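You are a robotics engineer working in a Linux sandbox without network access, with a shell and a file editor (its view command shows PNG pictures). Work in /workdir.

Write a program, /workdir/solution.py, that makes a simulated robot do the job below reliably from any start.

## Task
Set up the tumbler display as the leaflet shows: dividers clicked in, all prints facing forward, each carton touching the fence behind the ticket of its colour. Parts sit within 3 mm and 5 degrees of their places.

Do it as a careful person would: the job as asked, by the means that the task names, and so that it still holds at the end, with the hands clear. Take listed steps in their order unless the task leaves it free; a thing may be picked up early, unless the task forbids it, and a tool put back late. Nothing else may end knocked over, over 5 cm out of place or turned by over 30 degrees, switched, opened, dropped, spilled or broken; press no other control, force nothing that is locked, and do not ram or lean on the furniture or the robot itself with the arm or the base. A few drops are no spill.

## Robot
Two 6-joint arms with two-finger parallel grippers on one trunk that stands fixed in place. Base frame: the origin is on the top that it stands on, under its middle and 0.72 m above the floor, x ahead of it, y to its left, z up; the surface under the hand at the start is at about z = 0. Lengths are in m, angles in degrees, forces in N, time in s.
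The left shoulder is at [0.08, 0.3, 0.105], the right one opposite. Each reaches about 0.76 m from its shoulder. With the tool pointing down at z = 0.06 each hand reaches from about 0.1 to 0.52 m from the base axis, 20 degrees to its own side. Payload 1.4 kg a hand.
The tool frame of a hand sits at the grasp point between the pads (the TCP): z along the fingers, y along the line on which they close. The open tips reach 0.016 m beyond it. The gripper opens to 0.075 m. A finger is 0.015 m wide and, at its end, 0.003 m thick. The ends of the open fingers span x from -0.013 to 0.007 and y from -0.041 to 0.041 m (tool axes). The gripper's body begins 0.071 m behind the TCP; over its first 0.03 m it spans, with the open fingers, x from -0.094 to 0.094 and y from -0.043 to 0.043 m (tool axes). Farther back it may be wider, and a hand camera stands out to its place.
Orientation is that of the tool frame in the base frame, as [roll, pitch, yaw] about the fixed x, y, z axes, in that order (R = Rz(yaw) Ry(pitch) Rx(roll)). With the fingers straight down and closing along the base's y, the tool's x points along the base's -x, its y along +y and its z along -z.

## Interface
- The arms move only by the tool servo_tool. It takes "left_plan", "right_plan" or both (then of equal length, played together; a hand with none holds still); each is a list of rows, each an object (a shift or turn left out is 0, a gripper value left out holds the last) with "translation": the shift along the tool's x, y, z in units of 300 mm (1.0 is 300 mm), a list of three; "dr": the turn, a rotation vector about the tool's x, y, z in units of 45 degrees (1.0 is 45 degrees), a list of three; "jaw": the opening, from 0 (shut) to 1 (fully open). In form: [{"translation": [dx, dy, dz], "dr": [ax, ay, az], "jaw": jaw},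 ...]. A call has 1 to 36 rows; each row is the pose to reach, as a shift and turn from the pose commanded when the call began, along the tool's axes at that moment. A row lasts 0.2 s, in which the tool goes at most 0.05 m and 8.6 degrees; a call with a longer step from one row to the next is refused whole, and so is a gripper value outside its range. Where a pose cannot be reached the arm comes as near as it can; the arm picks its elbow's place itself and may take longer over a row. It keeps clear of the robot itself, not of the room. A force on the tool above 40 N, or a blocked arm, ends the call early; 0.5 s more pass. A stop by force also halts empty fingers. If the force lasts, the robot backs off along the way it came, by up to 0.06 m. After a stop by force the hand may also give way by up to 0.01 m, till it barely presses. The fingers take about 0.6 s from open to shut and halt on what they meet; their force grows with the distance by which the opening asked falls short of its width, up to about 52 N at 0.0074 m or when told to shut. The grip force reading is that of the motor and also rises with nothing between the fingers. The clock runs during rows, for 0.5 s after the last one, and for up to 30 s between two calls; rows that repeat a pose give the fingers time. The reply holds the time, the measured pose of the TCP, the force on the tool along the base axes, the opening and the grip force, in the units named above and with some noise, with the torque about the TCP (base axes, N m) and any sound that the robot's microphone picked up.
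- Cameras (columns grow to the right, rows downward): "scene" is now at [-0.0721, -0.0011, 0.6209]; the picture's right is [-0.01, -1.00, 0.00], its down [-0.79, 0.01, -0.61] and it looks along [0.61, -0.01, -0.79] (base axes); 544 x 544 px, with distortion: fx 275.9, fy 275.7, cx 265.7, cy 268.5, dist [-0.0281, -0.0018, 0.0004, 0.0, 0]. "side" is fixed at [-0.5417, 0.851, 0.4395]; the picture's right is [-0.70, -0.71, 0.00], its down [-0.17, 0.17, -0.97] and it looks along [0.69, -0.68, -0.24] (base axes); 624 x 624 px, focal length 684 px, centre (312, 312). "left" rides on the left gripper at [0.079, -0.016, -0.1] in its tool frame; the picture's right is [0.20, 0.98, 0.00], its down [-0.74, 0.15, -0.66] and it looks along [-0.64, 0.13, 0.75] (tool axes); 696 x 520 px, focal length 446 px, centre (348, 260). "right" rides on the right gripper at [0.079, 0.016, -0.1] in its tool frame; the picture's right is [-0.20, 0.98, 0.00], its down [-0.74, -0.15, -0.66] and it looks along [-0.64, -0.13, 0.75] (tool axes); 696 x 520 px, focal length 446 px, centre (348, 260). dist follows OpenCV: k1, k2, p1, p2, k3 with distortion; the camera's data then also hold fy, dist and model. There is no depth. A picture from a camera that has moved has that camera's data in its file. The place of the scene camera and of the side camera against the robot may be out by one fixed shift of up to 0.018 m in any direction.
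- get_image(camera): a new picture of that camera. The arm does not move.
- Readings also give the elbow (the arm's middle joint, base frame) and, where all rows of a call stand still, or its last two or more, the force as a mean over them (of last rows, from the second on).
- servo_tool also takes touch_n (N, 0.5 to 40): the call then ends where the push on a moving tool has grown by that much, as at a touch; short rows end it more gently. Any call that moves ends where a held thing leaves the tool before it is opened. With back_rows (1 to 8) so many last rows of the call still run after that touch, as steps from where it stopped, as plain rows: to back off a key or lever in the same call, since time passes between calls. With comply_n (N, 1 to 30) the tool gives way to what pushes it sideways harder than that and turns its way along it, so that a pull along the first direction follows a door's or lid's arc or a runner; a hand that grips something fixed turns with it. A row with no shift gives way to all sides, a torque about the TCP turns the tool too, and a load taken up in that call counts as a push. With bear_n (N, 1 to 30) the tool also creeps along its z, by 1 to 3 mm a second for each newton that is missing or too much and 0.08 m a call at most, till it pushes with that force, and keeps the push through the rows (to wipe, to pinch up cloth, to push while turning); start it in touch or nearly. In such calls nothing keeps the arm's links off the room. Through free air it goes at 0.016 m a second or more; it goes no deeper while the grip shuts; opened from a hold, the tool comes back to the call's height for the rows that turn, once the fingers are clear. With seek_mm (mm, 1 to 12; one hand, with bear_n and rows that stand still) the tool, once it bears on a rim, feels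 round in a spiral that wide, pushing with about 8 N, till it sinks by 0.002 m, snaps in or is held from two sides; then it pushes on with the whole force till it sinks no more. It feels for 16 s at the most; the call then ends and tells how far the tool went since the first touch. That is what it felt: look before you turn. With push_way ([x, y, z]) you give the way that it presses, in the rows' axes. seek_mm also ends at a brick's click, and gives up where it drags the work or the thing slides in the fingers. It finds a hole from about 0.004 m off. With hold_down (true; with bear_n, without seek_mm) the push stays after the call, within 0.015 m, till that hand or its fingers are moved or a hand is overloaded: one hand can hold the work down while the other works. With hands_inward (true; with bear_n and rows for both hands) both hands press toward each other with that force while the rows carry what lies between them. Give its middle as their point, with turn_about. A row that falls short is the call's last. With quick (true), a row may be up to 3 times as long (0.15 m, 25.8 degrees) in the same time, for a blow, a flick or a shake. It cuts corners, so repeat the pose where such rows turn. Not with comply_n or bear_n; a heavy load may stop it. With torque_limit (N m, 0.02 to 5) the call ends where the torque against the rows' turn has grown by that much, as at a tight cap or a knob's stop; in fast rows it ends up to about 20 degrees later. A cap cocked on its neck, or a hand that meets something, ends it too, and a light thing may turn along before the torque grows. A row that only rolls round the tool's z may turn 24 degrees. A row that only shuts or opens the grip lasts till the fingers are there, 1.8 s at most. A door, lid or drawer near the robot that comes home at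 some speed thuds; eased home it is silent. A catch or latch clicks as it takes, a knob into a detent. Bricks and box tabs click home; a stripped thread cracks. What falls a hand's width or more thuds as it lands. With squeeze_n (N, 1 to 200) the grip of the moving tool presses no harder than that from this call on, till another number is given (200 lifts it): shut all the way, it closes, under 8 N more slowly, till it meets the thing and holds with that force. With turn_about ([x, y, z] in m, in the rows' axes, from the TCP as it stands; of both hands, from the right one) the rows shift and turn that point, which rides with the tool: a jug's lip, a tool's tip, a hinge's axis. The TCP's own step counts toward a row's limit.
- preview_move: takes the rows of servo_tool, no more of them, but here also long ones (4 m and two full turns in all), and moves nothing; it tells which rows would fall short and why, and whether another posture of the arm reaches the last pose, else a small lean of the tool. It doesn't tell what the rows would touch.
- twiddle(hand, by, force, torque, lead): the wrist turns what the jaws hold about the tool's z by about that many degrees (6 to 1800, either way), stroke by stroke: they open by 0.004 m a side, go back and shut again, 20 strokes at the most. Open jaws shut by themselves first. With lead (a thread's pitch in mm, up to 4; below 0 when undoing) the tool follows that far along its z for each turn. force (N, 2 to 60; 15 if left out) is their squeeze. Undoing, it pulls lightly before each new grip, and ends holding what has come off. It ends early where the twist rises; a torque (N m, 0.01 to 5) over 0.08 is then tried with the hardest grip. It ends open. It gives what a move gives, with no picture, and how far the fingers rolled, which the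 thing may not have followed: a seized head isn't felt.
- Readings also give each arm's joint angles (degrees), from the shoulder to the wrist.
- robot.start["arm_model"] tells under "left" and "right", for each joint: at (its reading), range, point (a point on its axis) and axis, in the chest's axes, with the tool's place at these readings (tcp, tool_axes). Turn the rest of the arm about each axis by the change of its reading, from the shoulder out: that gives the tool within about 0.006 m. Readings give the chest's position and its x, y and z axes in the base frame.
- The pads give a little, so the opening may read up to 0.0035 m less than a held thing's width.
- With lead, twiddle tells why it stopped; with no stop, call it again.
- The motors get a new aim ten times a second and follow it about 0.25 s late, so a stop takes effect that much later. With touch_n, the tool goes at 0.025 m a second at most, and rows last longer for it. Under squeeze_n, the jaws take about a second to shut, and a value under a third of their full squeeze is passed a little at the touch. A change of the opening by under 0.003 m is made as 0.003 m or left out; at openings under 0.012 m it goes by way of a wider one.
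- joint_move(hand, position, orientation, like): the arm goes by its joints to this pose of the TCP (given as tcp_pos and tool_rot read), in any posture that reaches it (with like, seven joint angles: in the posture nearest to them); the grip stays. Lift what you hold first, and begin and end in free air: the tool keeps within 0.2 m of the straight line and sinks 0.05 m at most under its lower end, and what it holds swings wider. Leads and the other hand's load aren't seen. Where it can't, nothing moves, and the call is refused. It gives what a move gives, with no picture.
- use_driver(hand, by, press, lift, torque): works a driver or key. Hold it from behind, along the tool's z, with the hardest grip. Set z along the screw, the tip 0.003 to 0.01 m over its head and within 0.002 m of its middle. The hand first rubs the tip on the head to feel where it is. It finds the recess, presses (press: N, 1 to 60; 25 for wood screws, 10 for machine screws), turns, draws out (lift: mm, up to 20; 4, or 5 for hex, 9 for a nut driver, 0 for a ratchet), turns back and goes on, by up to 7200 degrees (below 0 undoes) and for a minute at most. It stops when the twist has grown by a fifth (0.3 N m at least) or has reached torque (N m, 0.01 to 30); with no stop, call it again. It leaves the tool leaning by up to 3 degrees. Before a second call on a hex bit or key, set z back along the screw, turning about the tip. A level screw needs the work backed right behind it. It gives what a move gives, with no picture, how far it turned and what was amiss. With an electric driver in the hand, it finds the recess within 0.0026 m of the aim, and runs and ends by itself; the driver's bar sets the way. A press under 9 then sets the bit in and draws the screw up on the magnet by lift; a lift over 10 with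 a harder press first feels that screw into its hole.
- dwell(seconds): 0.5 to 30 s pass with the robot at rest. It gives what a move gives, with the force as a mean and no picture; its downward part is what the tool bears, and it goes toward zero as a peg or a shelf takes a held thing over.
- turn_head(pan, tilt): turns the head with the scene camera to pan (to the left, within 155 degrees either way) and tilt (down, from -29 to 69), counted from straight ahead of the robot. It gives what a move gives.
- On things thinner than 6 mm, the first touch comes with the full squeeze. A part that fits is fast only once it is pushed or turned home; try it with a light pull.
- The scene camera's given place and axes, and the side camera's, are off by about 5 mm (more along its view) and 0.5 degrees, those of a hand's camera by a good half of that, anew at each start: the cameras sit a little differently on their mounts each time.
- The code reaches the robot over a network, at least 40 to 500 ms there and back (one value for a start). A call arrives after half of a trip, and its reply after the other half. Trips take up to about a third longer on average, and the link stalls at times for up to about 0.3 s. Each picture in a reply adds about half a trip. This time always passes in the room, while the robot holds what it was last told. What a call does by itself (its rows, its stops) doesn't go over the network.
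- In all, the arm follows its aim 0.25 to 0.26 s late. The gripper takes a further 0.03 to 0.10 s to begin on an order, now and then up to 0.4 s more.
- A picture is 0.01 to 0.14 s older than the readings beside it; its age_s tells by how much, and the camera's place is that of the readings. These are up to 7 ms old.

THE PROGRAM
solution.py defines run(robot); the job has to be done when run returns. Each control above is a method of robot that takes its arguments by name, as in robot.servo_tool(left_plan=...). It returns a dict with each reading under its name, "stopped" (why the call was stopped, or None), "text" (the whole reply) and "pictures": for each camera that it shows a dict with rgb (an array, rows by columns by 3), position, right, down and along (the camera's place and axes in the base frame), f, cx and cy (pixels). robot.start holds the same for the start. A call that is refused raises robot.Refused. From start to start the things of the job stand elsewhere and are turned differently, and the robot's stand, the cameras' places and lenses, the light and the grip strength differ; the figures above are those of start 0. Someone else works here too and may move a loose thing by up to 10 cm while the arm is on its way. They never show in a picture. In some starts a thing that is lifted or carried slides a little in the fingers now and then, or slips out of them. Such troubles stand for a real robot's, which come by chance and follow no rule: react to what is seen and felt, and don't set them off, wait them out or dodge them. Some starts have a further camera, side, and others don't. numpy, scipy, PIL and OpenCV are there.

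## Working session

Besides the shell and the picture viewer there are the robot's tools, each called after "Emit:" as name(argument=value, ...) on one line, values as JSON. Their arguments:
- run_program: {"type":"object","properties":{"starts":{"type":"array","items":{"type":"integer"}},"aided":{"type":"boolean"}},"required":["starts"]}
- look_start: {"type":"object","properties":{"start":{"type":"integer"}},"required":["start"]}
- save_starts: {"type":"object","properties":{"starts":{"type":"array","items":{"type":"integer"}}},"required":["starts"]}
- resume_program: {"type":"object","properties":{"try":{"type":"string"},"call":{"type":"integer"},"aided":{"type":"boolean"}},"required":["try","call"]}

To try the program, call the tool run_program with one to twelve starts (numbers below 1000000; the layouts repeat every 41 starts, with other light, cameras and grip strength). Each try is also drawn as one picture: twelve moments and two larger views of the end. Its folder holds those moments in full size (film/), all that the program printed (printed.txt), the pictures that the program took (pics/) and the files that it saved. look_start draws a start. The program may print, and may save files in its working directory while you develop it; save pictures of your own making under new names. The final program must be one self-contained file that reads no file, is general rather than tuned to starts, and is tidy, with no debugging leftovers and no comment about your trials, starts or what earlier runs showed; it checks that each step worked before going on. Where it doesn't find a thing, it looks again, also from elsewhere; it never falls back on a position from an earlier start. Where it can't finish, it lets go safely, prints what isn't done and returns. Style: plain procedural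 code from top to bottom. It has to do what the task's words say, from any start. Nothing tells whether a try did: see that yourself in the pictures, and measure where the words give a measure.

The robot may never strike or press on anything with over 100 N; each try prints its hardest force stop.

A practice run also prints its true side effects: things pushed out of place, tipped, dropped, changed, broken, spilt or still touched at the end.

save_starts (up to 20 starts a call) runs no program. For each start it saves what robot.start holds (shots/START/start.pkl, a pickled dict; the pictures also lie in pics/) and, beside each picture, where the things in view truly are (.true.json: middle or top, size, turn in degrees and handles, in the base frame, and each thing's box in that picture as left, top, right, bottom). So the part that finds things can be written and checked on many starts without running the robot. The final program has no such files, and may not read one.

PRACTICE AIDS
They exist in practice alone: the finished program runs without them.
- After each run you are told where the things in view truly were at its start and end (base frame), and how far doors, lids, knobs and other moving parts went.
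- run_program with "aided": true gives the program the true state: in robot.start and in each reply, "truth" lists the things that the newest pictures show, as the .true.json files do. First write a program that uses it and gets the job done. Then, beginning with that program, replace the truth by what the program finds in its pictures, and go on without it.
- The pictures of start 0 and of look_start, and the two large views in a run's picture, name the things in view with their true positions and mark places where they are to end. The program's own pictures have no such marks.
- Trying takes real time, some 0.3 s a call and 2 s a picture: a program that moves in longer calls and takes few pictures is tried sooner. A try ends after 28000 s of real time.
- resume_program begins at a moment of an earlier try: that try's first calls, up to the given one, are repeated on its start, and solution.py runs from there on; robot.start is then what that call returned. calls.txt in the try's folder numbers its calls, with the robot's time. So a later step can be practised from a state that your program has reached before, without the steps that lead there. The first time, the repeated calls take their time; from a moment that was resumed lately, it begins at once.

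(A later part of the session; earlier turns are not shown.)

```bash
cd /workdir; cat src/i_cartons.py src/j_deck.py
```

```text
# ---------------------------------------------------------------- the cartons


def free_places(name):
    """Poses for a carton on the bare table, clear of all else."""
    places = place(RANDOM.uniform(0.15, 0.48, 3000), RANDOM.uniform(-0.6, 0.6, 3000), RANDOM.uniform(-np.pi, np.pi, 3000))
    places = places[gap(carry(places, spots([0], [0], (10, 120))), 0.04, obstacles(name)[1:]) > 0.035]
    view, round_it = take_view('scene'), carry(places, spots((-55, 0, 55), (-55, 0, 55), [1]))
    seen = visible(view, round_it.reshape(-1, 3)).reshape(-1, 9)
    bare = pixel(painted(view, ['table', 'wood']), project(view, carry(inv(pose_of(view['camera'])), round_it)))
    return places[(seen & ~bare).sum(1) < 2][:250]


def free_spot(name, goal):
    """A pose on the table to which a hand can bring a carton: one from which a hand can take it on to its goal,
    or without a goal, one that is out of the deck's way. Also gives the score of the worse of those grasps."""
    places = free_places(name)
    first = grasp_scores(name, pose_of(name)[None], places).max((0, 2))
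    second = first if goal is None else np.maximum(grasp_scores(name, places, goal[None]).max((0, 2)), -3)
    far = norm(places[:, :2, 3] - pose_of('deck')[:2, 3], axis=1)
    k = (first + second + (8 * np.minimum(far, 0.45) if goal is None else -far)).argmax()
    return places[k], min(first[k], second[k])


def set_down(hand, name, spot):
    """Stands a held carton on a spot of the table."""
    travel(hand, reach(hand, spot @ shift(z=0.035) @ inv(THINGS[name]['at'])))
    slid(name, IN_HAND)
    look([hand, 'scene'], name)
    glide(hand, [spot @ shift(z=z) @ inv(THINGS[name]['at']) for z in (0.03, 0.004, -0.004)], 0.004)
    DEV.say('  set', f(inv(spot) @ pose_of(name)), ARMS[hand]['force'])  #D
    glide(hand, [pose_of(hand)])
    here = pose_of(name)
    set_thing(name, None, place(*here[:2, 3], yaw_of(here)), (4, 4, 0.1, 0, 0, 3))
    let_go(hand, HANDLING['carton']['loose'])
    if not look([hand, 'scene'], name):
        lose(name)


def move_carton(name, spot):
    _, hand, grasp, _ = best_grasp(name, spot[None])
    DEV.say('TURN', name, hand, f(spot))  #D
    park(other(hand))
    take(hand, name, grasp)
    set_down(hand, name, spot)


def make_room(name, within, aside):
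    """Moves the nearest carton that can be moved away from a thing, but for those set aside before.
    Tells whether there was one."""
    far = {carton: norm(pose_of(carton)[:2, 3] - pose_of(name)[:2, 3]) for carton in CARTONS}
    for carton in sorted(CARTONS, key=far.get):
        if THINGS[carton]['on'] is None and 0 < far[carton] < within and carton not in aside:
            spot, score = free_spot(carton, None)
            if score > -1:
                aside.append(carton)
                move_carton(carton, spot)
                return True
    return False


def find_lane(hand, name):
    """Brings a held carton over its lane and lowers it between the dividers, one edge first."""
    pose_for = partial(entering, 'carton', 1, 1)
    approach(hand, tool_for(name, pose_for((0.011, 0.008, 0.075), lean=0)), 'place')
    eyes = observe(hand, name)
    measure(eyes, name)
    if THINGS[name]['votes'].argmax():
        raise Trouble(f'the {name} faces the wrong way')
    for x in (-0.003, -0.006, 0):
        glide(hand, [tool_for(name, pose_for((x, 0.008, z), lean=0)) for z in (0.06, 0.056)], 0.005)
        measure(eyes, name)
        settle(hand, tool_for(name, pose_for((x, 0.008, 0.052), lean=0)), pose_of('place')[:3, 3] + (0, 0, 0.052))
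        put(hand, name, [(pose_for((x, 0.008, z), tilt, 0), (0, 0, 0)) for x, z, tilt in
                         ((x, 0.052, 1), (x, 0.0415, 1), (0.004, 0.0405, 1), (0.004, 0.039, 0), (0.001, 0.035, 0))])
        miss = measure(eyes, name)
        if miss[2] < 0.0415 and abs(miss[4]) < 4 * DEG:
            glide(hand, [tool_for(name, pose_for((0, 0.008, z), 0)) for z in (0.034, 0.007)], 0.005)
            return eyes
    raise Trouble(f'the {name} does not find its lane')


def push_up(hand, name):
    """Feels for the deck under a held carton and then for the fence before it.
    One that is held by its sides would swing in the fingers, so it goes only just as far as the fence."""
    pose_for, at = partial(entering, 'carton', 0, 1, tilt=0), np.array([0, 0.008, 0.007])
    swings = abs(THINGS[name]['at'][1, 0]) > 0.5
    settle(hand, tool_for(name, pose_for(at)), pose_of('place')[:3, 3])
    at[2] = feel(hand, name, 0, pose_for, at, (0, 0, -1), 0.006, 1.4)[0][2] + 0.001
    at[1] = feel(hand, name, 0, pose_for, at, (0, -1, 0), 0.0018 if swings else 0.008, 2)[0][1]
    stages = [(0.001, 1, 0, 0.3), (0.002, 1, 0, 0.7)] if swings else [(0.001, 1, 1, 0.5), (0.002, 0, 0.5, 1), (0.002, 0, 0, 1)]
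    put(hand, name, [(pose_for(at - (0, 0, z), lean=lean), (0, -force, -down)) for z, lean, force, down in stages], step=0.002)
    DEV.say('  pushed', f(offset(name)))  #D
    DEV.check(name)  #D


def shelve(hand, name):
    """Stands a held carton in its lane and slides it up to the fence, foot first."""
    measure(observe(hand, name) if in_lane(name) else find_lane(hand, name), name)
    push_up(hand, name)
    release(hand, name)


# ---------------------------------------------------------------- turning the deck to where the arms can work on it


def deck_ease(decks, steps, boxes=None):
    """For each of the steps to come and each pose of the deck: how easy the hardest step up to that one would be.
    With boxes (and one pose) the arms' room is checked too."""
    built = [box(np.eye(4), *part) for part in SHAPES['deck']['blocks']]
    built += [box(homes(kind, x)[0], SIZE[kind]) for kind, x in STEPS if (kind, x) not in steps]
    least = np.ones((len(steps) + 1, len(decks)))
    for k, (kind, x) in enumerate(steps):
        how, alive = HANDLING[kind], np.flatnonzero(least[k] > 0)
        best = np.zeros(len(alive))
        display = [(to_box @ inv(decks[0]), half) for to_box, half in built if boxes]
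        gone = [name for step in steps[:k] if step[0] != kind for name in parts_for(*step)]
        takes = np.sort([[ease(hand, taking(kind, pose_of(name)), how['opening'], obstacles(name, *gone, *on_deck()) + display)
                          for hand in HANDS] for name in parts_for(kind, x)], 0)[-1 - sum(s[0] == kind == 'divider' for s in steps[:k])]
        if kind == 'carton' or set(parts_for(kind, x)) & set(on_deck()):
            takes[:] = max(0.3, takes.max())
        for hand, take in zip(HANDS, takes) if len(alive) else ():
            body = hand_balls(hand, how['loose'])[FINGERS:]
            for home in homes(kind, x):
                tools = setting(kind, home)
                limit = np.minimum(take, gap(carry(tools, body[:, :3]), body[:, 3], built).min(0) / 0.015)
                limit = np.minimum(limit, 1.2 - 0.7 * GRASPS[kind][1])
                for some in np.array_split(np.flatnonzero(limit > 0), 8):
                    poses = decks[alive, None] @ tools[:, None, some]
                    eases = ease(hand, poses, how['loose'], boxes and boxes + display, boxes and PRESS.get(kind))
                    best = np.maximum(best, np.minimum(eases, limit[some]).max(1, initial=0))
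        least[k + 1] = 0
        least[k + 1, alive] = np.minimum(least[k, alive], best)
        built.append(box(homes(kind, x)[0], SIZE[kind]))
    return least[1:]


def worth_of(eases):
    """How good a pose of the deck is: from 0 to 1, by how many steps in a row are easy there."""
    eases = np.sqrt(np.minimum(2 * eases, 1))
    return (eases[0] + eases.mean(0) + eases[-1]) / 3


def on_deck():
    return ['deck'] + riders_of('deck')


def deck_steps(A, B):
    """How far poses of the deck are from each other, in steps of 20 mm or 10 degrees."""
    D = inv(A) @ B
    return np.hypot(norm(D[..., :2, 3], axis=-1) / 0.02, np.arctan2(D[..., 1, 0], D[..., 0, 0]) / (10 * DEG))


def deck_way(steps, now):
    """Poses that lead the deck, past all that stands round it, to a place that is worth clearly more for these
    steps than now; and that place's worth."""
    here, boxes = pose_of('deck'), obstacles(*on_deck())
    x, y, yaw = np.mgrid[-10:11, -10:11, -18:19]
    decks = place(here[0, 3] + x * 0.02, here[1, 3] + y * 0.02, yaw_of(here) + yaw * 10 * DEG)
    rim = shape(ring(0, 0, *SIZE['deck'][:2], 10), [], 15)['points']
    room = gap(carry(decks, rim), 0, boxes[1:] + [box(shift(*BASE[hand][:2]), (100, 210, 100)) for hand in HANDS])
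    free = (room > min(0.008, room[10, 10, 18] - 0.003)) & (np.abs(decks[..., 0, 3] - 0.31) < max(0.13, abs(here[0, 3] - 0.31) + 0.01))
    toll = np.where(free, 100 * np.maximum(0, 0.03 - room), np.inf)
    for T in WORLD['stuck']:
        toll += 8 * (deck_steps(decks, T) < 1.2)
    strides = norm(np.mgrid[-1:2, -1:2, -1:2], axis=0)
    cost = np.where(x * x + y * y + yaw * yaw, np.inf, 0)
    for _ in range(40):
        cost = np.minimum(cost, grey_erosion(cost, structure=-strides, mode='constant', cval=np.inf) + toll)
    cells = np.argwhere(np.isfinite(cost) & (room > 0.015) & ((x + y + yaw) % 3 == 0))
    worth = worth_of(deck_ease(decks[tuple(cells.T)], steps))
    bonus = 3 * np.minimum(room - 0.04, 0)[tuple(cells.T)] - 0.004 * cost[tuple(cells.T)]
    best, cost = (now + 0.03 if now > 0.1 else -1, [], now), np.pad(cost, 1, constant_values=np.inf)
    for _ in range(30 if len(cells) else 0):
        k = np.where(worth > 0, worth + bonus, -np.inf).argmax()
        if worth[k] <= 0 or worth[k] + bonus[k] < best[0] + 0.03:
            break
        exact, way, cell = worth_of(deck_ease(decks[tuple(cells[k])][None], steps, boxes))[0], [], cells[k]
        while cost[tuple(cell + 1)] > 0:
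            way.insert(0, decks[tuple(cell)])
            around = cost[tuple(slice(i, i + 3) for i in cell)] + np.where(strides, strides, np.inf)
            cell = cell + np.unravel_index(around.argmin(), around.shape) - 1
        if exact > now + 0.03 and exact + bonus[k] > best[0]:
            grips = grips_for(way)
            exact *= grips < 5
            if exact and exact + bonus[k] - 0.02 * grips > best[0]:
                best = exact + bonus[k] - 0.02 * grips, way, exact
                DEV.say('   candidate', f(way[-1]), g([worth[k], exact, bonus[k], grips], 2))  #D
        near = np.abs(cells - cells[k]).max(1) <= 2
        worth[near] = np.minimum(worth[near], exact + 0.1)
        worth[k] = 0
    return best[1:]


def deck_grasp(way):
    """The hand, the handle (the deck's ridge, or the header once that is in it) and the grasp that bring the deck
    farthest along these poses, and over how many of them."""
    handle = 'header' if THINGS['header']['on'] == 'deck' else 'deck'
    here, grasps, best = pose_of('deck'), inv(pose_of('deck')) @ pose_of(handle) @ GRASPS[handle][0], (0, None, None, 0)
    lead = np.clip(wrap(yaw_of(way[-1]) - yaw_of(here)), -25 * DEG, 25 * DEG)
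    tools = np.array(way)[:, None] @ grasps
    ahead = shift(*tools[..., :3, 3].T).swapaxes(0, 1)
    ahead = ahead @ turn(2, lead) @ inv(ahead) @ tools
    for hand in HANDS:
        start = ease(hand, taking(handle, pose_of(handle))[:2], HANDLING[handle]['opening'], obstacles(handle))
        along = np.minimum.accumulate(np.minimum(start, ease(hand, np.stack([tools, ahead]), 0.02, obstacles(*on_deck()))))
        score = np.sqrt(np.clip(along, 0, 0.5)).sum(0) * (1 - 0.3 * GRASPS[handle][1] - 2 * grasps[:, 2, 3])
        if score.max() > best[0]:
            best = (score.max(), hand, score.argmax(), (along[:, score.argmax()] > 0).sum())
    return best[1], handle, best[2], best[3]


def grips_for(way):
    """How many grips it takes to bring the deck along these poses; 5 stands for too many."""
    here, grips = THINGS['deck']['at'], 0
    while way and grips < 5:
        count = deck_grasp(way)[3]
        THINGS['deck']['at'], way, grips = way[count - 1], way[count:], grips + 1 if count else 5
    THINGS['deck']['at'] = here
    return grips


def drag_deck(way):
    """Slides the deck along these poses, as far as one grip allows. The grip gives, so the hand has to lead;
    it bears down on the header to keep that in its slot. Gives the poses that are left."""
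    hand, handle, chosen, count = deck_grasp(way)
    if not count:
        return []
    DEV.say('DRAG', hand, handle, f(GRASPS[handle][0][chosen]), count, 'of', len(way), f(pose_of('deck')), f(way[-1]))  #D
    park(other(hand))
    close_on(hand, handle, chosen, (RIDGE[0] if handle == 'deck' else SIZE[handle])[1] * MM)
    start = pose_of('deck')
    aim, grasp, spent = pose_of(hand), inv(start) @ pose_of(hand), 0
    for _ in range(count + 6):
        here, before = pose_of('deck'), pose_of(hand)
        sizes = deck_steps(here, np.array(way[:count]))
        k = min(sizes.argmin() + (2 if sizes.min() < 1 else 1), count - 1)
        miss = twist(inv(here) @ way[k]) * (1, 1, 0, 0, 0, 1) * min(0.9, 2 / sizes[k])
        lag = twist(inv(here @ grasp) @ here @ nudge(miss) @ inv(here) @ aim)
        excess = max(1, norm(lag[:3]) / 0.09, norm(lag[3:]) / (60 * DEG))
        goal, spent = here @ grasp @ nudge(lag / excess), spent + (excess > 1)
        if sizes[-1] < 0.4 or spent > 2 or slack(ik(hand, goal)) < 0:
            break
        down = [push((0, 0, -5 * (handle == 'header')), shift(*pose_of(hand)[:3, 3]))] * 2
        stop = glide(hand, [aim, goal], 0.008 if norm(lag[:3]) < 0.04 else 0.004, down)
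        aim, moved = pose_of(hand) if stop else goal, twist(inv(here) @ pose_of(hand) @ inv(before) @ here)
        displace('deck', moved * (0.8, 0.8, 0, 0, 0, 0.7), (10, 10, 0, 0, 0, 6))
        found = look(['scene', hand], 'deck')
        DEV.say('  drag', k, f(inv(way[k]) @ pose_of('deck')), 'lag', f(lag), 'grip', f(inv(pose_of('deck') @ grasp) @ pose_of(hand)), ARMS[hand]['width'], ARMS[hand]['force'])  #D
        if stop or not found or not EMPTY < ARMS[hand]['width'] < 0.03:
            break
    if ARMS[hand]['width'] > EMPTY:
        glide(hand, [aim, pose_of('deck') @ grasp], 0.008, np.zeros((2, 6)))
    let_go(hand, HANDLING[handle]['loose'])
    doubt('deck', (5, 5, 0, 0, 0, 3))
    look(['scene', hand], 'deck')
    sizes = deck_steps(pose_of('deck'), np.array(way))
    if deck_steps(start, pose_of('deck')) < 0.4:
        WORLD['stuck'].append(way[k])
        return []
    return way[sizes.argmin() + (sizes.min() < 0.8):]


def arrange(steps):
    """Brings the deck to where the next steps are easy; cartons that hem it in are set aside first."""
    aside = []
    for attempt in range(7):
        eases = deck_ease(pose_of('deck')[None], steps, obstacles(*on_deck()))
        now = worth_of(eases)[0]
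        DEV.say('  deck ease', g(eases, 2), now)  #D
        if now > 0.8 or (eases[0, 0] > 0.25 and (steps != STEPS or attempt > 1)):
            return
        way, worth = deck_way(steps, now)
        if worth < 0.45 and make_room('deck', 0.3, aside):
            continue
        if not way:
            return
        for _ in range(5):
            way = drag_deck(way)
            if len(way) < 2 or worth_of(deck_ease(pose_of('deck')[None], steps, obstacles(*on_deck())))[0] > worth - 0.05:
                break
```

```bash
cd /workdir; cat src/m_steps.py src/z_run.py; cat src/b_shapes.py
```

```text
# ---------------------------------------------------------------- the steps


def held():
    """The hands that hold a part, each with that part."""
    return [(hand, name) for hand in HANDS for name in riders_of(hand)]


def ease_of_held(hand, name, places):
    """How easily a held part gets to each of these places with the grip that the hand has on it."""
    kind, grasp = THINGS[name]['kind'], (inv(THINGS[name]['at'])[None], 0, ARMS[hand]['away'][None])
    return ease(hand, setting(kind, places[:, None], grasp), HANDLING[kind]['loose'], obstacles(), PRESS.get(kind))[:, 0]


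def set_in(hand, name, base, goal, depth):
    set_thing('place', base, goal, [0] * 6, depth=depth)
    THINGS[name].update(home=goal, nudges=0)
    park(other(hand))
    {'carton': shelve, 'ticket': insert_ticket}.get(THINGS[name]['kind'], insert)(hand, name)


def in_rack(hand, name):
    """The rack of a held plate, its place there and the depth of that slot; None if the hand can't bring it there."""
    for rack in [rack for rack, slots in RACKS.items() if name in slots]:
        places = RACKS[rack][name] @ turn(2, [0, np.pi])
        eases = ease_of_held(hand, name, pose_of(rack) @ places)
        if eases.max() > 0:
            return rack, places[eases.argmax()], SHAPES[rack]['blocks'][0][0][2] * MM - places[0, 2, 3]
    return None


def put_back(hand, name):
    """Puts a held part back: a plate in its rack if the hand gets there, else on the table."""
    DEV.say('PUT BACK', name)  #D
    if in_rack(hand, name):
        set_in(hand, name, *in_rack(hand, name))
    else:
        places = free_places(name)
        set_down(hand, name, places[ease_of_held(hand, name, places).argmax()])


def fetch(kind, x):
    """Takes a part for a step. A carton that no grasp brings straight to its place is turned on the table first."""
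    goals = homes(kind, x)
    for name in parts_for(kind, x) * 3 * (kind == 'carton'):
        if not face_front(name):
            inspect(name, nearer_first(pose_of(name)[:3, 3]), FACE_ON)
    aside = []
    for turns in range(6):
        plans = {name: best_grasp(name, pose_of('deck') @ goals) for name in parts_for(kind, x)}
        name = max(plans, key=lambda name: plans[name][0] + 9 * (THINGS[name]['on'] == 'deck'))
        score, hand, chosen, _ = plans[name]
        if kind != 'carton' or in_lane(name) or score > 0.5 or turns == 5:
            break
        spot, better = free_spot(name, pose_of('deck') @ goals[0])
        if better > score + 0.2:
            move_carton(name, spot)
        elif score > -1 or not make_room(name, 0.16, aside):
            break
    DEV.say('PLAN', name, x, score, hand, f(GRASPS[kind][0][chosen]))  #D
    if score < -1:
        raise Trouble(f'no hand can bring the {name} to its place')
    park(other(hand))
    take(hand, name, chosen)


def check_table():
    """Looks whether the loose things still stand where they were, and finds them again if they don't."""
    view = take_view('scene')
    for name in ['deck', 'leaflet stand'] + CARTONS:
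        if name in THINGS and THINGS[name]['on'] is None and not locate(view, name):
            THINGS[name]['lost'] |= visible(view, carry(pose_of(name), marks_of(name)[0][1])).mean() > 0.5
    survey()


def do_step(steps):
    """Does the first of these steps of the leaflet."""
    kind, x = steps[0]
    goals = homes(kind, x)
    check_table()
    for hand, name in held():
        if kind == 'carton':
            face_front(name)
        THINGS[name]['retries'] += 1
        awkward = THINGS[name]['retries'] > 2 or ease_of_held(hand, name, pose_of('deck') @ goals).max() <= 0
        if name not in parts_for(kind, x) or awkward and (name in CARTONS or in_rack(hand, name)):
            put_back(hand, name)
    for name in parts_for(kind, x):
        if kind == 'ticket' and THINGS[name]['on'] == 'deck':
            straighten(name)
            return THINGS[name].update(done=steps[0])
    if not held():
        arrange(steps)
        fetch(kind, x)
    hand, name = held()[0]
    set_in(hand, name, 'deck', goals[ease_of_held(hand, name, pose_of('deck') @ goals).argmax()], HANDLING[kind]['depth'])
    THINGS[name].update(done=steps[0], home=goals[0])
    DEV.say('DONE', name, f(offset(name)))  #D


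def review(*kinds):
    """Looks over the parts of these kinds, and stands upright what leans. Gives the steps that have to be done again."""
    check_table()
    for kind in kinds:
        names = [name for name, thing in THINGS.items() if thing['kind'] == kind and thing.get('done')]
        for name in names if kind in NUDGES else ():
            straighten(name)
        wrong = [name for name in names if kind not in NUDGES and not check_seat(name)]
        DEV.say('REVIEW', kind, wrong)  #D
        if wrong:
            return [THINGS[name].pop('done') for name in wrong]
    return []


def get_clear(hand):
    """Takes a hand away from where it was working and parks it. It keeps what it holds, but for a carton in its lane."""
    arm = ARMS[hand]
    arm['aim'] = arm['q']
    with suppress(Trouble):
        for name in riders_of(hand):
            rise = 0.018 - pose_of(name)[2, 3] if in_lane(name) else max(0.005, 0.06 - pose_of(name)[2, 3])
            glide(hand, [shift(z=rise) @ pose_of(hand)])
            if in_lane(name):
                set_thing(name, 'deck', inv(pose_of('deck')) @ pose_of(name), (3, 5, 3, 3, 3, 3))
        if not riders_of(hand) and arm['away'] is not None:
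            let_go(hand, min(OPENING, arm['width'] + 0.015))
    with suppress(Trouble):
        park(hand)


def recover():
    """Gets the hands clear after something went wrong, and finds again what is lost."""
    WORLD['unknown'] = []
    for hand in sorted(HANDS, key=lambda hand: ARMS[hand]['away'] is not None):
        get_clear(hand)
    for _, name in held():
        THINGS[name]['lost'] = False
        slid(name, SLID)
    check_table()
    for name in [name for name, thing in THINGS.items() if thing.get('lost') and name not in missing()]:
        doubt(name, (3, 1, 5, 5, 3, 1))
        for hands in (nearer_first(pose_of(name)[:3, 3]), nearer_first(pose_of(name)[:3, 3])[::-1]):
            if THINGS[name]['lost'] and inspect(name, hands):
                THINGS[name]['lost'] = False


def persist(action, *arguments):
    """Does something, and after trouble tries it again."""
    for attempt in range(8):
        try:
            if attempt:
                recover()
            return action(*arguments)
        except (Trouble, WORLD['robot'].Refused) as trouble:
            print('Trouble:', trouble)
            last = trouble
    raise Trouble(last)

def set_up(steps):
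    """Works off the steps. The display is looked over once the cartons are in, and again at the end."""
    for hand in HANDS:
        drive(hand, way_up(hand), 0.025, 7)
        calibrate(hand)
    persist(get_to_know)
    for _ in range(2 * len(STEPS)):
        persist(do_step, steps)
        if steps.pop(0)[0] == 'carton' and steps == STEPS[-3:]:
            steps[:0] = persist(review, 'carton', 'fence')
        if not steps:
            steps[:0] = persist(review, 'carton', 'header', 'fence', 'ticket', 'carton')
        if not steps:
            return
    raise Trouble('parts keep coming out of place')


def run(robot):
    begin(robot)
    steps = list(STEPS)
    try:
        set_up(steps)
        print('The display is set up.')
    except (Trouble, robot.Refused) as trouble:
        left = ', '.join(f'the {kind} at {x} mm' for kind, x in steps)
        print(f'Not done: {left or "the last check"} ({trouble}).')
    with suppress(Trouble):
        persist(lambda: [put_back(hand, name) for hand, name in held()])
    for hand in HANDS:
        get_clear(hand)
# ---------------------------------------------------------------- shapes of the things
# In mm, in a frame at the middle of a thing's foot: x along it, z up, its front toward -y.

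SIZE = {'deck': (250, 172, 18), 'header': (210, 4, 190), 'divider': (108, 4, 56), 'fence': (210, 3, 36),
        'ticket': (48, 3, 38), 'carton': (56, 56, 125)}
RIDGE = ((224, 12, 38), (0, 72, 0))
# Slots in the deck: middle, length along x and y, and height of the rim.
DECK_SLOTS = ([(0, 72, 211.4, 5.2, 38), (0, -52, 211.6, 4.2, 18)]
              + [(x, 8, 5.2, 81.2, 18) for x in (-99, -33, 33, 99)] + [(x, -75, 49.3, 4.2, 18) for x in (-66, 0, 66)])


def ring(x, y, length, width, z):
    corners = [(x + a * length / 2, y + b * width / 2, z) for a, b in ((-1, -1), (1, -1), (1, 1), (-1, 1))]
    return [(corners[i - 1], corners[i]) for i in range(4)]


def box_edges(size, at=(0, 0, 0)):
    low, high = ring(at[0], at[1], *size[:2], at[2]), ring(at[0], at[1], *size[:2], at[2] + size[2])
    return low + high + [(a[0], b[0]) for a, b in zip(low, high)]


def shape(edges, blocks, step=4, darks=()):
    """Points along the edges with their directions, and the solid blocks.
    A dark edge has a dark hollow to its left, seen from above."""
    points, ways, dark = [], [], []
    for k, (a, b) in enumerate(np.array(list(edges) + list(darks), float)):
        n = max(1, int(norm(b - a) / step))
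        points += [a + (b - a) * (i + 0.5) / n for i in range(n)]
        ways += [(b - a) / norm(b - a)] * n
        dark += [k >= len(edges)] * n
    return {'points': np.array(points) * MM, 'ways': np.array(ways), 'dark': np.array(dark), 'blocks': blocks}


def plate(size, radius=0, tab=None):
    """An upright plate with round upper corners, which may stand on a tab (length, height)."""
    length, thick, height = size
    foot, low = tab or (length, 0)
    half = [(0, 0), (foot / 2, 0), (foot / 2, low), (length / 2, low)]
    half += [(length / 2 - radius * (1 - np.cos(a)), height - radius * (1 - np.sin(a))) for a in np.arange(4) * 30 * DEG]
    half.append((0, height))
    lines = [(a, b) for a, b in zip(half, half[1:]) if a != b]
    edges = [((k * a[0], y, a[1]), (k * b[0], y, b[1])) for a, b in lines for k in (-1, 1) for y in (-thick / 2, thick / 2)]
    corners = {half[1], half[3], half[-2]} - ({half[-2]} if radius else set())
    edges += [((k * x, -thick / 2, z), (k * x, thick / 2, z)) for x, z in corners for k in (-1, 1)]
    blocks = [((min(foot, length - 2 * radius), thick, height), (0, 0, 0)),
              ((length, thick, height - low - radius), (0, 0, low))]
    return shape(edges, blocks[:2 if radius else 1], 2 + length / 100)


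def joined(parts):
    """One shape for several, each at its pose."""
    return {'points': np.vstack([carry(T, part['points']) for part, T in parts]),
            'ways': np.vstack([part['ways'] @ T[:3, :3].T for part, T in parts]),
            'dark': np.concatenate([part['dark'] for part, _ in parts])}


def block(size, at=(0, 0, 0)):
    return shape(box_edges(size, at), [(size, at)], 3)


SHAPES = {
    'deck': shape(box_edges(SIZE['deck']) + box_edges((224, 12, 20), (0, 72, 18)) + [((-125, -64, 18), (125, -64, 18))],
                  [(SIZE['deck'], (0, 0, 0)), RIDGE], 5, sum((ring(*slot) for slot in DECK_SLOTS), [])),
    'header': plate(SIZE['header']),
    'divider': plate(SIZE['divider'], 11.5, (80, 10)),
    'fence': plate(SIZE['fence'], 5),
    'ticket': plate(SIZE['ticket']),
    'carton': block(SIZE['carton']),
    'header rack': block((227, 71, 21), (0, -22.5, 0)),
    'divider rack': block((100, 150, 15.5)),
    'ticket rack': block((192, 26, 15)),
    'leaflet stand': shape([((-210, 0, 0), (210, 0, 0))], []),
    'leaflet': block((420, 3, 306)),
    'spot': shape(ring(0, 0, 200, 200, 20) + ring(0, 0, 70, 70, 20), []),
}

# Room to stay out of: the brackets at the racks' ends, and what may stand behind the header's rack and the leaflet.
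KEEP_OUT = {'header rack': [((271, 24, 11), (0, -22.5, 0)), ((700, 400, 150), (-100, 320, 0))],
            'divider rack': [((24, 194, 11), (0, 0, 0))], 'ticket rack': [((236, 22, 11), (0, 0, 0))],
            'leaflet': [((420, 250, 306), (0, 125, 0))]}
LEAFLET_LEAN = turn(0, -30 * DEG)
# The parts that stand in each rack, with the places of their slots.
RACKS = {'header rack': {'header': shift(z=0.005), 'fence': shift(0, -0.046, 0.005)},
         'divider rack': {f'divider {k + 1}': shift(0, 0.04 * k - 0.06, 0.006) for k in range(4)},
         'ticket rack': {f'ticket {k + 1}': shift(0.062 * (k - 1), 0, 0.005) for k in range(3)},
         'leaflet stand': {'leaflet': LEAFLET_LEAN}}
```

```bash
cd /workdir; cat dev/ev.sh; cat /tmp/lg2.py; ls runs 2>/dev/null | tail; ls | tail -30; cat src/a_geometry.py | sed -n 60,184p
```

```text
grep -n '^PLAN\|^RAISE\|^DONE\|^PUT\|^TURN\|^NUDGE\|^REVIEW\|MOVED\|^DRAG\|  lean\|  ticket\|^The \|^Not' /workdir/runs/$1/out.txt | awk -F: -v a=${2:-0} -v b=${3:-99999} '$1>=a && $1<=b' | sed 's/ @ .* \([a-z_]* [a-z_]*\) call/ @ \1/; s/\(\.[0-9][0-9]\)[0-9]*/\1/g' | cut -c1-${4:-140}
import pickle,sys,numpy as np
L=pickle.load(open(f'/workdir/runs/{sys.argv[1]}/log.pkl','rb'))
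t0,t1=map(float,sys.argv[2:4])
for j,m in enumerate(L):
    r=m[6];h=m[1]
    if t0<=r['time']<=t1: print(j,h[0],len(m[2])-1,'t',r['time'],r[h+'_tcp_pos'],r[h+'_tool_rot'],'w',r[h+'_gripper_width'],'G',r[h+'_gripper_force'],'F',r[h+'_contact_force'],'q',np.round(np.degrees(m[3])),'aim',np.round(np.degrees(m[2][-1])),(r['stopped'] or '')[:40],[x for x in r['text'].splitlines() if 'heard' in x])
029_start256
029_start257
030_start254
030_start256
031_start258
031_start259
031_start260
031_start263
031_start264
031_start265
dev
pics
runs
shots
solution.py
src
start0
tab.py


def yaw_of(T):
    return np.arctan2(T[..., 1, 0], T[..., 0, 0])


def wrap(angle):
    return (angle + np.pi) % (2 * np.pi) - np.pi


# ---------------------------------------------------------------- the arms

HANDS = ('left', 'right')
SIDE = {'left': -1, 'right': 1}
BASE = {'left': np.array([0.06, 0.3, 0.105]), 'right': np.array([0.06, -0.3, 0.105])}
SHOULDER, UPPER, FORE, WRIST, BEND = 0.02, 0.264, 0.25224, 0.0745, 0.24005
TOOL = np.array([0.044, 0.0, 0.1657])
LOW = np.array([-148, -88, 22, -88, -80, -118]) * DEG
HIGH = np.array([148, 118, 175, 88, 80, 118]) * DEG
OPENING = 0.075


def joint_frames(hand, q):
    """The frame after each of the six joints, and then the tool."""
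    q = np.moveaxis(np.asarray(q, float), -1, 0)
    frames = [shift(*BASE[hand]) @ turn(2, q[0])]
    frames.append(frames[-1] @ shift(SHOULDER) @ turn(1, q[1]))
    frames.append(frames[-1] @ shift(z=UPPER) @ turn(1, q[2] - BEND))
    frames.append(frames[-1] @ shift(z=FORE) @ turn(1, q[3] + BEND))
    frames.append(frames[-1] @ shift(z=WRIST) @ turn(0, q[4]))
    frames.append(frames[-1] @ turn(2, q[5]))
    return frames + [frames[-1] @ shift(*TOOL)]


def fk(hand, q):
    return joint_frames(hand, q)[6]


def ik(hand, T):
    """Joint angles for tool poses. A pose out of reach gives an elbow beyond its limit."""
    R = T[..., :3, :3]
    w = T[..., :3, 3] - R @ TOOL - BASE[hand]
    pan = np.arctan2(w[..., 1], w[..., 0])
    M = turn(2, -pan)[..., :3, :3] @ R
    pitch = np.arctan2(M[..., 0, 2], M[..., 2, 2]) % (2 * np.pi)
    r = np.hypot(w[..., 0], w[..., 1]) - SHOULDER - WRIST * np.sin(pitch)
    z = w[..., 2] - WRIST * np.cos(pitch)
    elbow = np.arccos(np.clip((r * r + z * z - UPPER ** 2 - FORE ** 2) / (2 * UPPER * FORE), -1, 1))
    lift = np.arctan2(r, z) - np.arctan2(FORE * np.sin(elbow), UPPER + FORE * np.cos(elbow))
    return np.stack([pan, lift, elbow + BEND, pitch - lift - elbow - BEND,
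                     -np.arcsin(np.clip(M[..., 1, 2], -1, 1)), np.arctan2(M[..., 1, 0], M[..., 1, 1])], -1)


def jacobian(hand, q):
    """Shift and turn of the tool, along the base axes, for a turn of each joint."""
    frames = joint_frames(hand, q)
    axes = np.stack([F[..., :3, k] for F, k in zip(frames, (2, 1, 1, 1, 0, 2))], -2)
    levers = frames[6][..., None, :3, 3] - np.stack([F[..., :3, 3] for F in frames[:6]], -2)
    return np.swapaxes(np.concatenate([np.cross(axes, levers), axes], -1), -1, -2)


def angles_near(hand, T, q):
    """The joint angles for the tool pose T that lie next to q."""
    weight = np.repeat([1, 0.1], 3)
    for _ in range(2):
        now = fk(hand, q)
        miss = np.r_[T[:3, 3] - now[:3, 3], twist(T @ inv(now))[3:]] * weight
        J = jacobian(hand, q) * weight[:, None]
        q = q + np.linalg.solve(J.T @ J + 1e-5 * np.eye(6), J.T @ miss)
    return q


def slack(q):
    """Degrees that are left to the nearest joint limit."""
    return np.minimum(q - LOW, HIGH - q).min(-1) / DEG


def camera_mount(hand):
    s = SIDE[hand]
    R = [[-0.2029 * s, -0.7386, -0.6429], [0.9792, -0.153 * s, -0.1332 * s], [0, -0.6565, 0.7543]]
    return pose(R, (0.0787, 0.01625 * s, -0.1))


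# Balls (x, y, z, radius in mm) that cover the links, by the frame that they ride in.
LINK_BALLS = {1: [(0, 0, 70, 48), (0, 0, 130, 48), (0, 0, 190, 48), (0, 0, 264, 62)],
              2: [(-40, 0, 50, 50), (-32, 0, 105, 40), (-22, 0, 155, 40), (-11, 0, 205, 40), (0, 0, 252, 48)],
              3: [(-50, 0, 74, 38), (-72, 0, 74, 36), (-45, 0, 30, 30)]}
FINGER_BALLS = [(1, 0, 11, 5), (1, 1, 0, 6), (-8, 1, 0, 5), (0, 2, -15, 8), (-16, 2, -15, 8), (-27, 1, -16, 5),
                (-3, 6, -32, 11), (-27, 6, -32, 11), (-40, 2, -31, 6), (-6, 11, -52, 14), (-30, 11, -52, 14), (-48, 11, -55, 14)]
FINGERS = 2 * len(FINGER_BALLS)


def hand_balls(hand, width):
    s = SIDE[hand]
    balls = [(x, k * (y + width / 2 / MM), z, r) for x, y, z, r in FINGER_BALLS for k in (-1, 1)]
    balls += [(x, y, -81, 21) for x in (-11, -44, -77) for y in (-28, 0, 28)]
    balls += [(-85, y, -80, 12) for y in (-35, -12, 12, 35)] + [(-44, 0, z, 32) for z in (-115, -145, -175, -195)]
    balls += [(88, 18 * s, -113, 21), (58, 14 * s, -117, 12), (34, 10 * s, -119, 12), (8, 6 * s, -120, 12)]
    return np.array(balls) * MM


def arm_balls(hand, q, at_tool):
    """Centres and radii of the balls of a whole arm, with the given ones at its tool."""
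    frames = joint_frames(hand, q)
    parts = [(frames[k], np.array(b) * MM) for k, b in LINK_BALLS.items()] + [(frames[6], at_tool)]
    return np.concatenate([carry(T, b[:, :3]) for T, b in parts], -2), np.concatenate([b[:, 3] for _, b in parts])


def box(T, size, at=(0, 0, 0)):
    """A box of a size in mm that stands on the point `at` (mm) of the frame T."""
    half = np.array(size) * MM / 2
    return inv(T @ shift(*np.array(at) * MM) @ shift(z=half[2])), half


def gap(centres, radii, boxes):
    """The least distance between each set of balls and the boxes."""
    points = np.ascontiguousarray(centres.reshape(-1, 3).T, np.float32)
    least = np.ones(points.shape[1], np.float32)
    for to_box, half in boxes:
        to_box = to_box.astype(np.float32)
        d = np.abs(to_box[:3, :3] @ points + to_box[:3, 3:]) - half[:, None].astype(np.float32)
        out = np.maximum(d, 0)
        least = np.minimum(least, np.sqrt((out * out).sum(0)) + np.minimum(d.max(0), 0))
    return (least.reshape(centres.shape[:-1]) - radii).min(-1)
```

```bash
cd /workdir; bash dev/ev.sh 031_start265 | head -40; grep -n 'stopped' runs/031_start265/out.txt | cut -c1-260 | head -12
```

```text
82:  ticket ticket 1 pink [0.0 0.0 0.0] [0.20 0.00 -0.20 0.00]
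83:  ticket ticket 2 blue [0.0 0.0 1.3] [1.74 0.00 -1.74 0.00]
84:  ticket ticket 3 yellow [0.8 0.0 0.0] [0.89 0.00 -0.89 0.00]
94:DRAG right deck [0.0 72.0 38.0 | -180.0 0.0 0.0] 9 of 9 [307.4 -245.5 -0.0 | 0.0 -0.0 84.1] [287.4 -225.5 0.0 | 0.0 0.0 174.1]
123:DRAG right deck [0.0 72.0 38.0 | -180.0 0.0 0.0] 6 of 6 [292.1 -261.6 -0.0 | 0.0 -0.0 122.2] [287.4 -225.5 0.0 | 0.0 0.0 174.1]
149:DRAG right deck [0.0 72.0 38.0 | -180.0 0.0 0.0] 4 of 4 [305.3 -251.4 0.0 | -0.0 -0.0 144.9] [287.4 -225.5 0.0 | 0.0 0.0 174.1]
174:DRAG right deck [0.0 72.0 38.0 | -180.0 0.0 0.0] 2 of 2 [301.8 -250.5 0.0 | -0.0 -0.0 156.2] [287.4 -225.5 0.0 | 0.0 0.0 174.1]
209:PLAN header 0 0.87 right [0.0 0.0 160.0 | -166.3 0.0 68.9]
212:RAISE 1 stopped in row 6 (right hand): the held thing left the tool; the commanded pose is now the measured one @ approach travel 165
226:PLAN header 0 0.86 right [37.5 -0.0 160.0 | -166.3 0.0 68.9]
297:DONE header [-1.2 0.2 -1.2 | -1.3 0.3 0.0]
304:PLAN divider 4 -99 0.55 right [-24.0 0.0 36.4 | 178.5 -0.0 23.5]
353:DONE divider 4 [0.0 0.4 -0.3 | 0.8 0.9 0.1]
360:PLAN divider 3 -33 0.47 right [-24.0 0.0 36.4 | 178.5 -0.0 23.5]
408:DONE divider 3 [-0.1 0.4 -0.1 | 0.5 0.5 0.2]
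416:DRAG right header [-75.0 0.0 160.0 | -176.5 0.0 35.1] 7 of 18 [296.3 -221.0 0.0 | -0.0 0.0 173.7] [296.3 -221.0 0.0 | 0.0 0.0 -6.3]
441:DRAG left header [75.0 -0.0 160.0 | -161.4 0.0 79.6] 4 of 12 [267.3 -238.1 0.0 | -0.0 0.0 118.1] [296.3 -221.0 0.0 | 0.0 0.0 -6.3]
448:RAISE 2 the header is not where it was @ close_on lose 374
510:DRAG right header [-75.0 0.0 160.0 | -176.5 0.0 35.1] 2 of 2 [267.6 -238.1 0.0 | -0.0 0.0 118.1] [287.6 -238.1 0.0 | 0.0 0.0 138.1]
517:RAISE 3 the header is not where it was @ close_on lose 403
579:DRAG right header [-75.0 0.0 160.0 | -176.5 0.0 35.1] 2 of 2 [267.1 -237.7 0.0 | -0.0 0.0 118.1] [287.1 -237.7 0.0 | 0.0 0.0 138.1]
586:RAISE 4 the header is not where it was @ close_on lose 431
733:PLAN divider 1 33 0.42 right [0.0 0.0 35.7 | -0.0 -157.5 -0.0]
821:RAISE 5 the divider 1 does not find its slot @ insert find_slot 585
837:    v222 left  ticket rack ok 0.54/426 z=0.4 [-0.2 0.2 -0.0 | -0.0 0.0 -0.1]
849:    v223 left  ticket rack ok 0.59/405 z=0.4 [0.4 0.3 -0.2 | 0.1 0.0 -0.1]
861:    v224 left  ticket rack MISS 0.00/0 z=0.0 [0.0 0.0 0.0 | -0.0 0.0 0.0]
873:    v225 left  ticket rack MISS 0.00/0 z=0.0 [0.0 0.0 0.0 | 0.0 0.0 -0.0]
885:    v226 left  ticket rack MISS 0.48/423 z=1.1 [-0.8 -0.4 0.2 | -0.0 -0.0 -0.0]
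897:    v227 left  ticket rack MISS 0.00/0 z=0.0 [-0.0 0.0 -0.0 | 0.0 -0.0 -0.0]
909:    v228 left  ticket rack ok 0.67/340 z=0.9 [-0.4 -0.3 0.6 | -0.0 -0.1 0.0]
921:    v229 left  ticket rack MISS 0.00/0 z=3.7 [13.5 5.4 21.1 | 0.4 -1.1 -0.1]
948:    v233 left  ticket rack ok 0.62/437 z=0.1 [0.1 0.0 -0.0 | -0.0 0.0 -0.0]
960:    v234 left  ticket rack MISS 0.00/0 z=0.0 [0.0 -0.0 -0.0 | -0.0 0.0 -0.0]
972:    v235 left  ticket rack MISS 0.00/0 z=0.0 [0.0 -0.0 0.0 | 0.0 -0.0 -0.0]
984:    v236 left  ticket rack ok 0.71/384 z=0.5 [-0.1 -0.2 0.2 | 0.0 0.0 0.1]
1090:RAISE 6 the divider 1 does not find its slot @ insert find_slot 731
1106:    v272 left  ticket rack MISS 0.50/428 z=0.4 [0.1 0.1 -0.1 | 0.0 0.0 -0.0]
1118:    v273 left  ticket rack MISS 0.00/0 z=0.0 [0.0 -0.0 -0.0 | 0.0 -0.0 -0.0]
1145:    v277 left  ticket rack MISS 0.00/0 z=0.0 [-0.0 -0.0 -0.0 | 0.0 0.0 0.0]
117:  stopped: None ["right hand out of reach, approached as far as the arm can: row 1 (row 1: the arm would meet the robot's body; short by 0.003 m and 2.0 degrees)"]
200:  stopped: None ["right hand out of reach, approached as far as the arm can: row 2 (row 2: the arm would meet the robot's body; short by 0.005 m and 0.0 degrees)"]
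204:  stopped: None ["right hand out of reach, approached as far as the arm can: row 2 (row 2: the arm would meet the robot's body; short by 0.002 m and 6.0 degrees)"]
205:  stopped: None ["right hand out of reach, approached as far as the arm can: row 1 (row 1: the arm would meet the robot's body; short by 0.008 m and 2.0 degrees)"]
211:  stopped: stopped in row 6 (right hand): the held thing left the tool; the commanded pose is now the measured one []
212:RAISE 1 stopped in row 6 (right hand): the held thing left the tool; the commanded pose is now the measured one @ do_step fetch take close_on approach travel call 165
213:Trouble: stopped in row 6 (right hand): the held thing left the tool; the commanded pose is now the measured one
434:  stopped: None ['right hand out of reach, approached as far as the arm can: row 11 (row 11: joint 4 at its end (1 is at the shoulder); short by 0.004 m and 2.0 degrees)']
438:  stopped: None ['right hand out of reach, approached as far as the arm can: row 7 (row 7: joint 4 at its end (1 is at the shoulder); short by 0.005 m and 0.0 degrees)']
1680:  stopped: None ['right hand out of reach, approached as far as the arm can: row 2 (row 2: joint 4 at its end (1 is at the shoulder); short by 0.003 m and 0.0 degrees)']
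1682:  stopped: stopped in row 22 (right hand): the force on the tool passed its limit at 42 N (the readings are from after the stop); the commanded pose is now the measured one []
1683:RAISE 11 stopped in row 22 (right hand): the force on the tool passed its limit at 42 N (the readings are from after the stop); the commanded pose is now the measured one @ run persist <lambda> put_back set_down travel call 960
```

```bash
cd /workdir; sed -n 416,440p runs/031_start265/out.txt | grep -v '    v[0-9]' | cut -c1-230; python3 - <<'E'
import pickle,numpy as np
L=pickle.load(open('/workdir/runs/031_start265/log.pkl','rb'))
for j,m in enumerate(L):
    r=m[6];h=m[1]
    if 'out of reach' in r['text'] and j<400:
        for jj in (j-1,j,j+1):
            m=L[jj];r=m[6];h=m[1]
            print(jj,h[0],len(m[2]),'t',r['time'],r[h+'_tcp_pos'],r[h+'_tool_rot'],'w',r[h+'_gripper_width'],'q',np.round(np.degrees(m[3]),1),'aim0',np.round(np.degrees(m[2][0]),1),'aim',np.round(np.degrees(m[2][-1]),1))
        print([x for x in L[j][6]['text'].splitlines() if 'out of reach' in x or 'command' in x])
E
```

```text
DRAG right header [-75.0 0.0 160.0 | -176.5 0.0 35.1] 7 of 18 [296.3 -221.0 0.0 | -0.0 0.0 173.7] [296.3 -221.0 0.0 | 0.0 0.0 -6.3]
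    travel right 1 gap [46 41 67 74 15] [14.8] [-1 -6 88 75 1 6]
    travel right 3 gap [30 45 69 67 15] [14.8] [-1 -6 88 75 1 6]
  gripped 0.0034 [-0.2 -0.1 -0.5 | -0.1 0.2 0.2]
  drag 1 [-1.4 -6.5 0.0 | 0.0 0.0 12.0] lag [22.2 -37.8 -9.4 | 6.8 -0.1 16.5] grip [2.6 -3.6 0.2 | 0.2 -2.2 2.7] 0.0034 [7.1 3.7 3.5]
  drag 2 [-10.0 8.3 0.0 | 0.0 0.0 10.2] lag [48.8 -36.5 -20.4 | 11.3 -0.2 27.4] grip [7.4 -3.5 -10.7 | 2.9 -5.7 7.7] 0.0057 [ 8.7 -0.5  6.1]
  drag 3 [-9.2 11.2 0.0 | -0.0 0.0 0.1] lag [79.7 -19.5 -32.9 | 13.2 -0.3 32.0] grip [8.1 3.9 -11.2 | 4.3 -6.5 6.4] 0.0057 [ 8.1 -9.9  8.5]
  stopped: None ['right hand out of reach, approached as far as the arm can: row 11 (row 11: joint 4 at its end (1 is at the shoulder); short by 0.004 m and 2.0 degrees)']
  drag 5 [6.2 7.3 0.0 | -0.0 0.0 4.4] lag [65.1 3.7 -26.7 | 12.4 -0.3 30.2] grip [6.4 5.2 -10.3 | 5.1 -6.4 6.4] 0.0061 [ 3.7 -7.9  9.6]
  stopped: None ['right hand out of reach, approached as far as the arm can: row 7 (row 7: joint 4 at its end (1 is at the shoulder); short by 0.005 m and 0.0 degrees)']
27 r 7 t 147.4 [0.2329, -0.308, 0.0392] [180.0, 5.2, 155.1] w 0.0289 q [ -5.7 -16.8 138.5  53.1   2.4  34.9] aim0 [ -4.5 -16.7 139.4  58.    2.3  22.8] aim [ -4.3 -13.6 137.5  56.9   2.1   5.7]
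28 r 6 t 149.8 [0.2328, -0.3082, 0.0392] [-179.9, 5.2, 155.2] w 0.0289 q [ -5.9 -14.4 136.3  53.3   1.6  18.8] aim0 [ -4.3 -13.6 137.5  56.9   2.1   5.7] aim [ -4.   -9.5 134.3  55.8   1.9  -6.1]
29 r 13 t 154.4 [0.2321, -0.3048, 0.0378] [-178.1, 1.5, 130.2] w 0.0148 q [ -5.8 -14.4 136.3  53.4   1.7  18.9] aim0 [ -5.7 -14.5 136.3  53.3   1.8  19. ] aim [ -9.7 -11.8 136.4  56.5   2.   48.7]
["right hand out of reach, approached as far as the arm can: row 1 (row 1: the arm would meet the robot's body; short by 0.003 m and 2.0 degrees)"]
72 r 5 t 272.7 [0.2787, -0.2931, 0.0424] [-171.8, 13.6, -154.8] w 0.0243 q [  8.8 -10.4 133.5  43.7   5.7 -11.2] aim0 [ 10.4 -11.2 135.5  57.5   1.5 -20.3] aim [  8.8 -14.4 138.1  58.3   1.7 -25.2]
73 r 4 t 275.4 [0.2783, -0.2935, 0.0425] [-171.9, 13.6, -154.5] w 0.0243 q [  8.  -14.4 135.8  43.3   3.7 -16.9] aim0 [  8.8 -14.4 138.1  58.3   1.7 -25.2] aim [  7.9 -16.4 139.6  58.8   1.7 -26.8]
74 r 14 t 278.0 [0.2783, -0.2935, 0.0425] [-171.9, 13.6, -154.5] w 0.0243 q [  7.8 -14.6 135.9  43.3   3.6 -17.2] aim0 [  7.9 -14.5 135.9  43.2   3.7 -17.1] aim [  1.1   5.1 121.   55.9   1.1   8.7]
["right hand out of reach, approached as far as the arm can: row 2 (row 2: the arm would meet the robot's body; short by 0.005 m and 0.0 degrees)"]
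73 r 4 t 275.4 [0.2783, -0.2935, 0.0425] [-171.9, 13.6, -154.5] w 0.0243 q [  8.  -14.4 135.8  43.3   3.7 -16.9] aim0 [  8.8 -14.4 138.1  58.3   1.7 -25.2] aim [  7.9 -16.4 139.6  58.8   1.7 -26.8]
74 r 14 t 278.0 [0.2783, -0.2935, 0.0425] [-171.9, 13.6, -154.5] w 0.0243 q [  7.8 -14.6 135.9  43.3   3.6 -17.2] aim0 [  7.9 -14.5 135.9  43.2   3.7 -17.1] aim [  1.1   5.1 121.   55.9   1.1   8.7]
75 r 4 t 279.5 [0.2478, -0.2927, 0.0394] [-175.2, 7.2, -149.6] w 0.0319 q [  7.9 -14.5 135.9  43.2   3.7 -17.1] aim0 [  7.9 -14.5 135.9  43.2   3.7 -17.1] aim [  7.9 -14.5 135.9  43.2   3.7 -17.1]
["right hand out of reach, approached as far as the arm can: row 2 (row 2: the arm would meet the robot's body; short by 0.002 m and 6.0 degrees)"]
75 r 4 t 279.5 [0.2478, -0.2927, 0.0394] [-175.2, 7.2, -149.6] w 0.0319 q [  7.9 -14.5 135.9  43.2   3.7 -17.1] aim0 [  7.9 -14.5 135.9  43.2   3.7 -17.1] aim [  7.9 -14.5 135.9  43.2   3.7 -17.1]
76 r 10 t 280.6 [0.2478, -0.2927, 0.0394] [-175.2, 7.2, -149.6] w 0.0319 q [  8.8 -14.9 136.6  49.9   1.8 -21.5] aim0 [  7.9 -14.5 135.9  43.2   3.7 -17.1] aim [  8.9 -18.8 129.7  60.4   1.7 -21.4]
77 r 29 t 287.0 [0.2688, -0.267, 0.0789] [-177.9, 12.6, -138.0] w 0.0289 q [  8.6 -14.9 136.6  49.9   1.7 -21.7] aim0 [  8.8 -14.9 136.6  49.9   1.8 -21.5] aim [ 35.5  17.2  67.9  61.4 -34.  -44.2]
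["right hand out of reach, approached as far as the arm can: row 1 (row 1: the arm would meet the robot's body; short by 0.008 m and 2.0 degrees)"]
221 r 16 t 616.6 [0.2733, -0.354, 0.1732] [-178.7, 30.1, 124.7] w 0.0057 q [ -7.8 -14.1 107.6  60.8  13.   26. ] aim0 [ -8.6 -14.  109.6  70.8  14.9  34.9] aim [ -4.  -21.6 114.2  79.9  19.4  55.9]
222 r 12 t 620.9 [0.2426, -0.3332, 0.1729] [-178.3, 30.5, 109.0] w 0.0061 q [ -4.6 -21.9 112.2  70.7  23.7  47.2] aim0 [ -4.  -21.6 114.2  79.9  19.4  55.9] aim [  5.2 -22.7 114.1  88.5  22.2  85. ]
223 r 5 t 623.9 [0.2382, -0.3419, 0.1643] [178.5, 24.2, 112.8] w 0.0038 q [  4.  -22.4 111.7  83.8  29.8  73.5] aim0 [  4.  -22.4 111.7  83.9  29.8  73.6] aim [ -7.1 -24.8 114.2  77.   19.6  54.5]
['right hand out of reach, approached as far as the arm can: row 11 (row 11: joint 4 at its end (1 is at the shoulder); short by 0.004 m and 2.0 degrees)']
224 r 4 t 625.5 [0.2248, -0.3211, 0.1503] [179.4, 16.1, 109.5] w 0.016 q [ -6.3 -26.3 115.3  77.3  20.2  58.1] aim0 [ -7.1 -24.8 114.2  77.   19.6  54.5] aim [ -7.1 -24.8 114.2  77.   19.6  54.5]
225 r 13 t 627.9 [0.2149, -0.2923, 0.1561] [178.7, 8.6, 102.5] w 0.016 q [ -6.4 -25.5 117.3  80.5  14.2  63. ] aim0 [ -7.1 -24.8 114.2  77.   19.6  54.5] aim [ -1.4 -30.8 106.6  88.3  15.   68.1]
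226 r 22 t 634.6 [0.2931, -0.4108, 0.5056] [152.1, 87.0, 125.2] w 0.016 q [ -4.4 -25.7 116.2  85.7   7.8  72.8] aim0 [ -4.2 -25.7 116.2  85.8   7.9  72.9] aim [-24.7 -29.5  72.2  47.5   1.6   1.7]
['right hand out of reach, approached as far as the arm can: row 7 (row 7: joint 4 at its end (1 is at the shoulder); short by 0.005 m and 0.0 degrees)']
```

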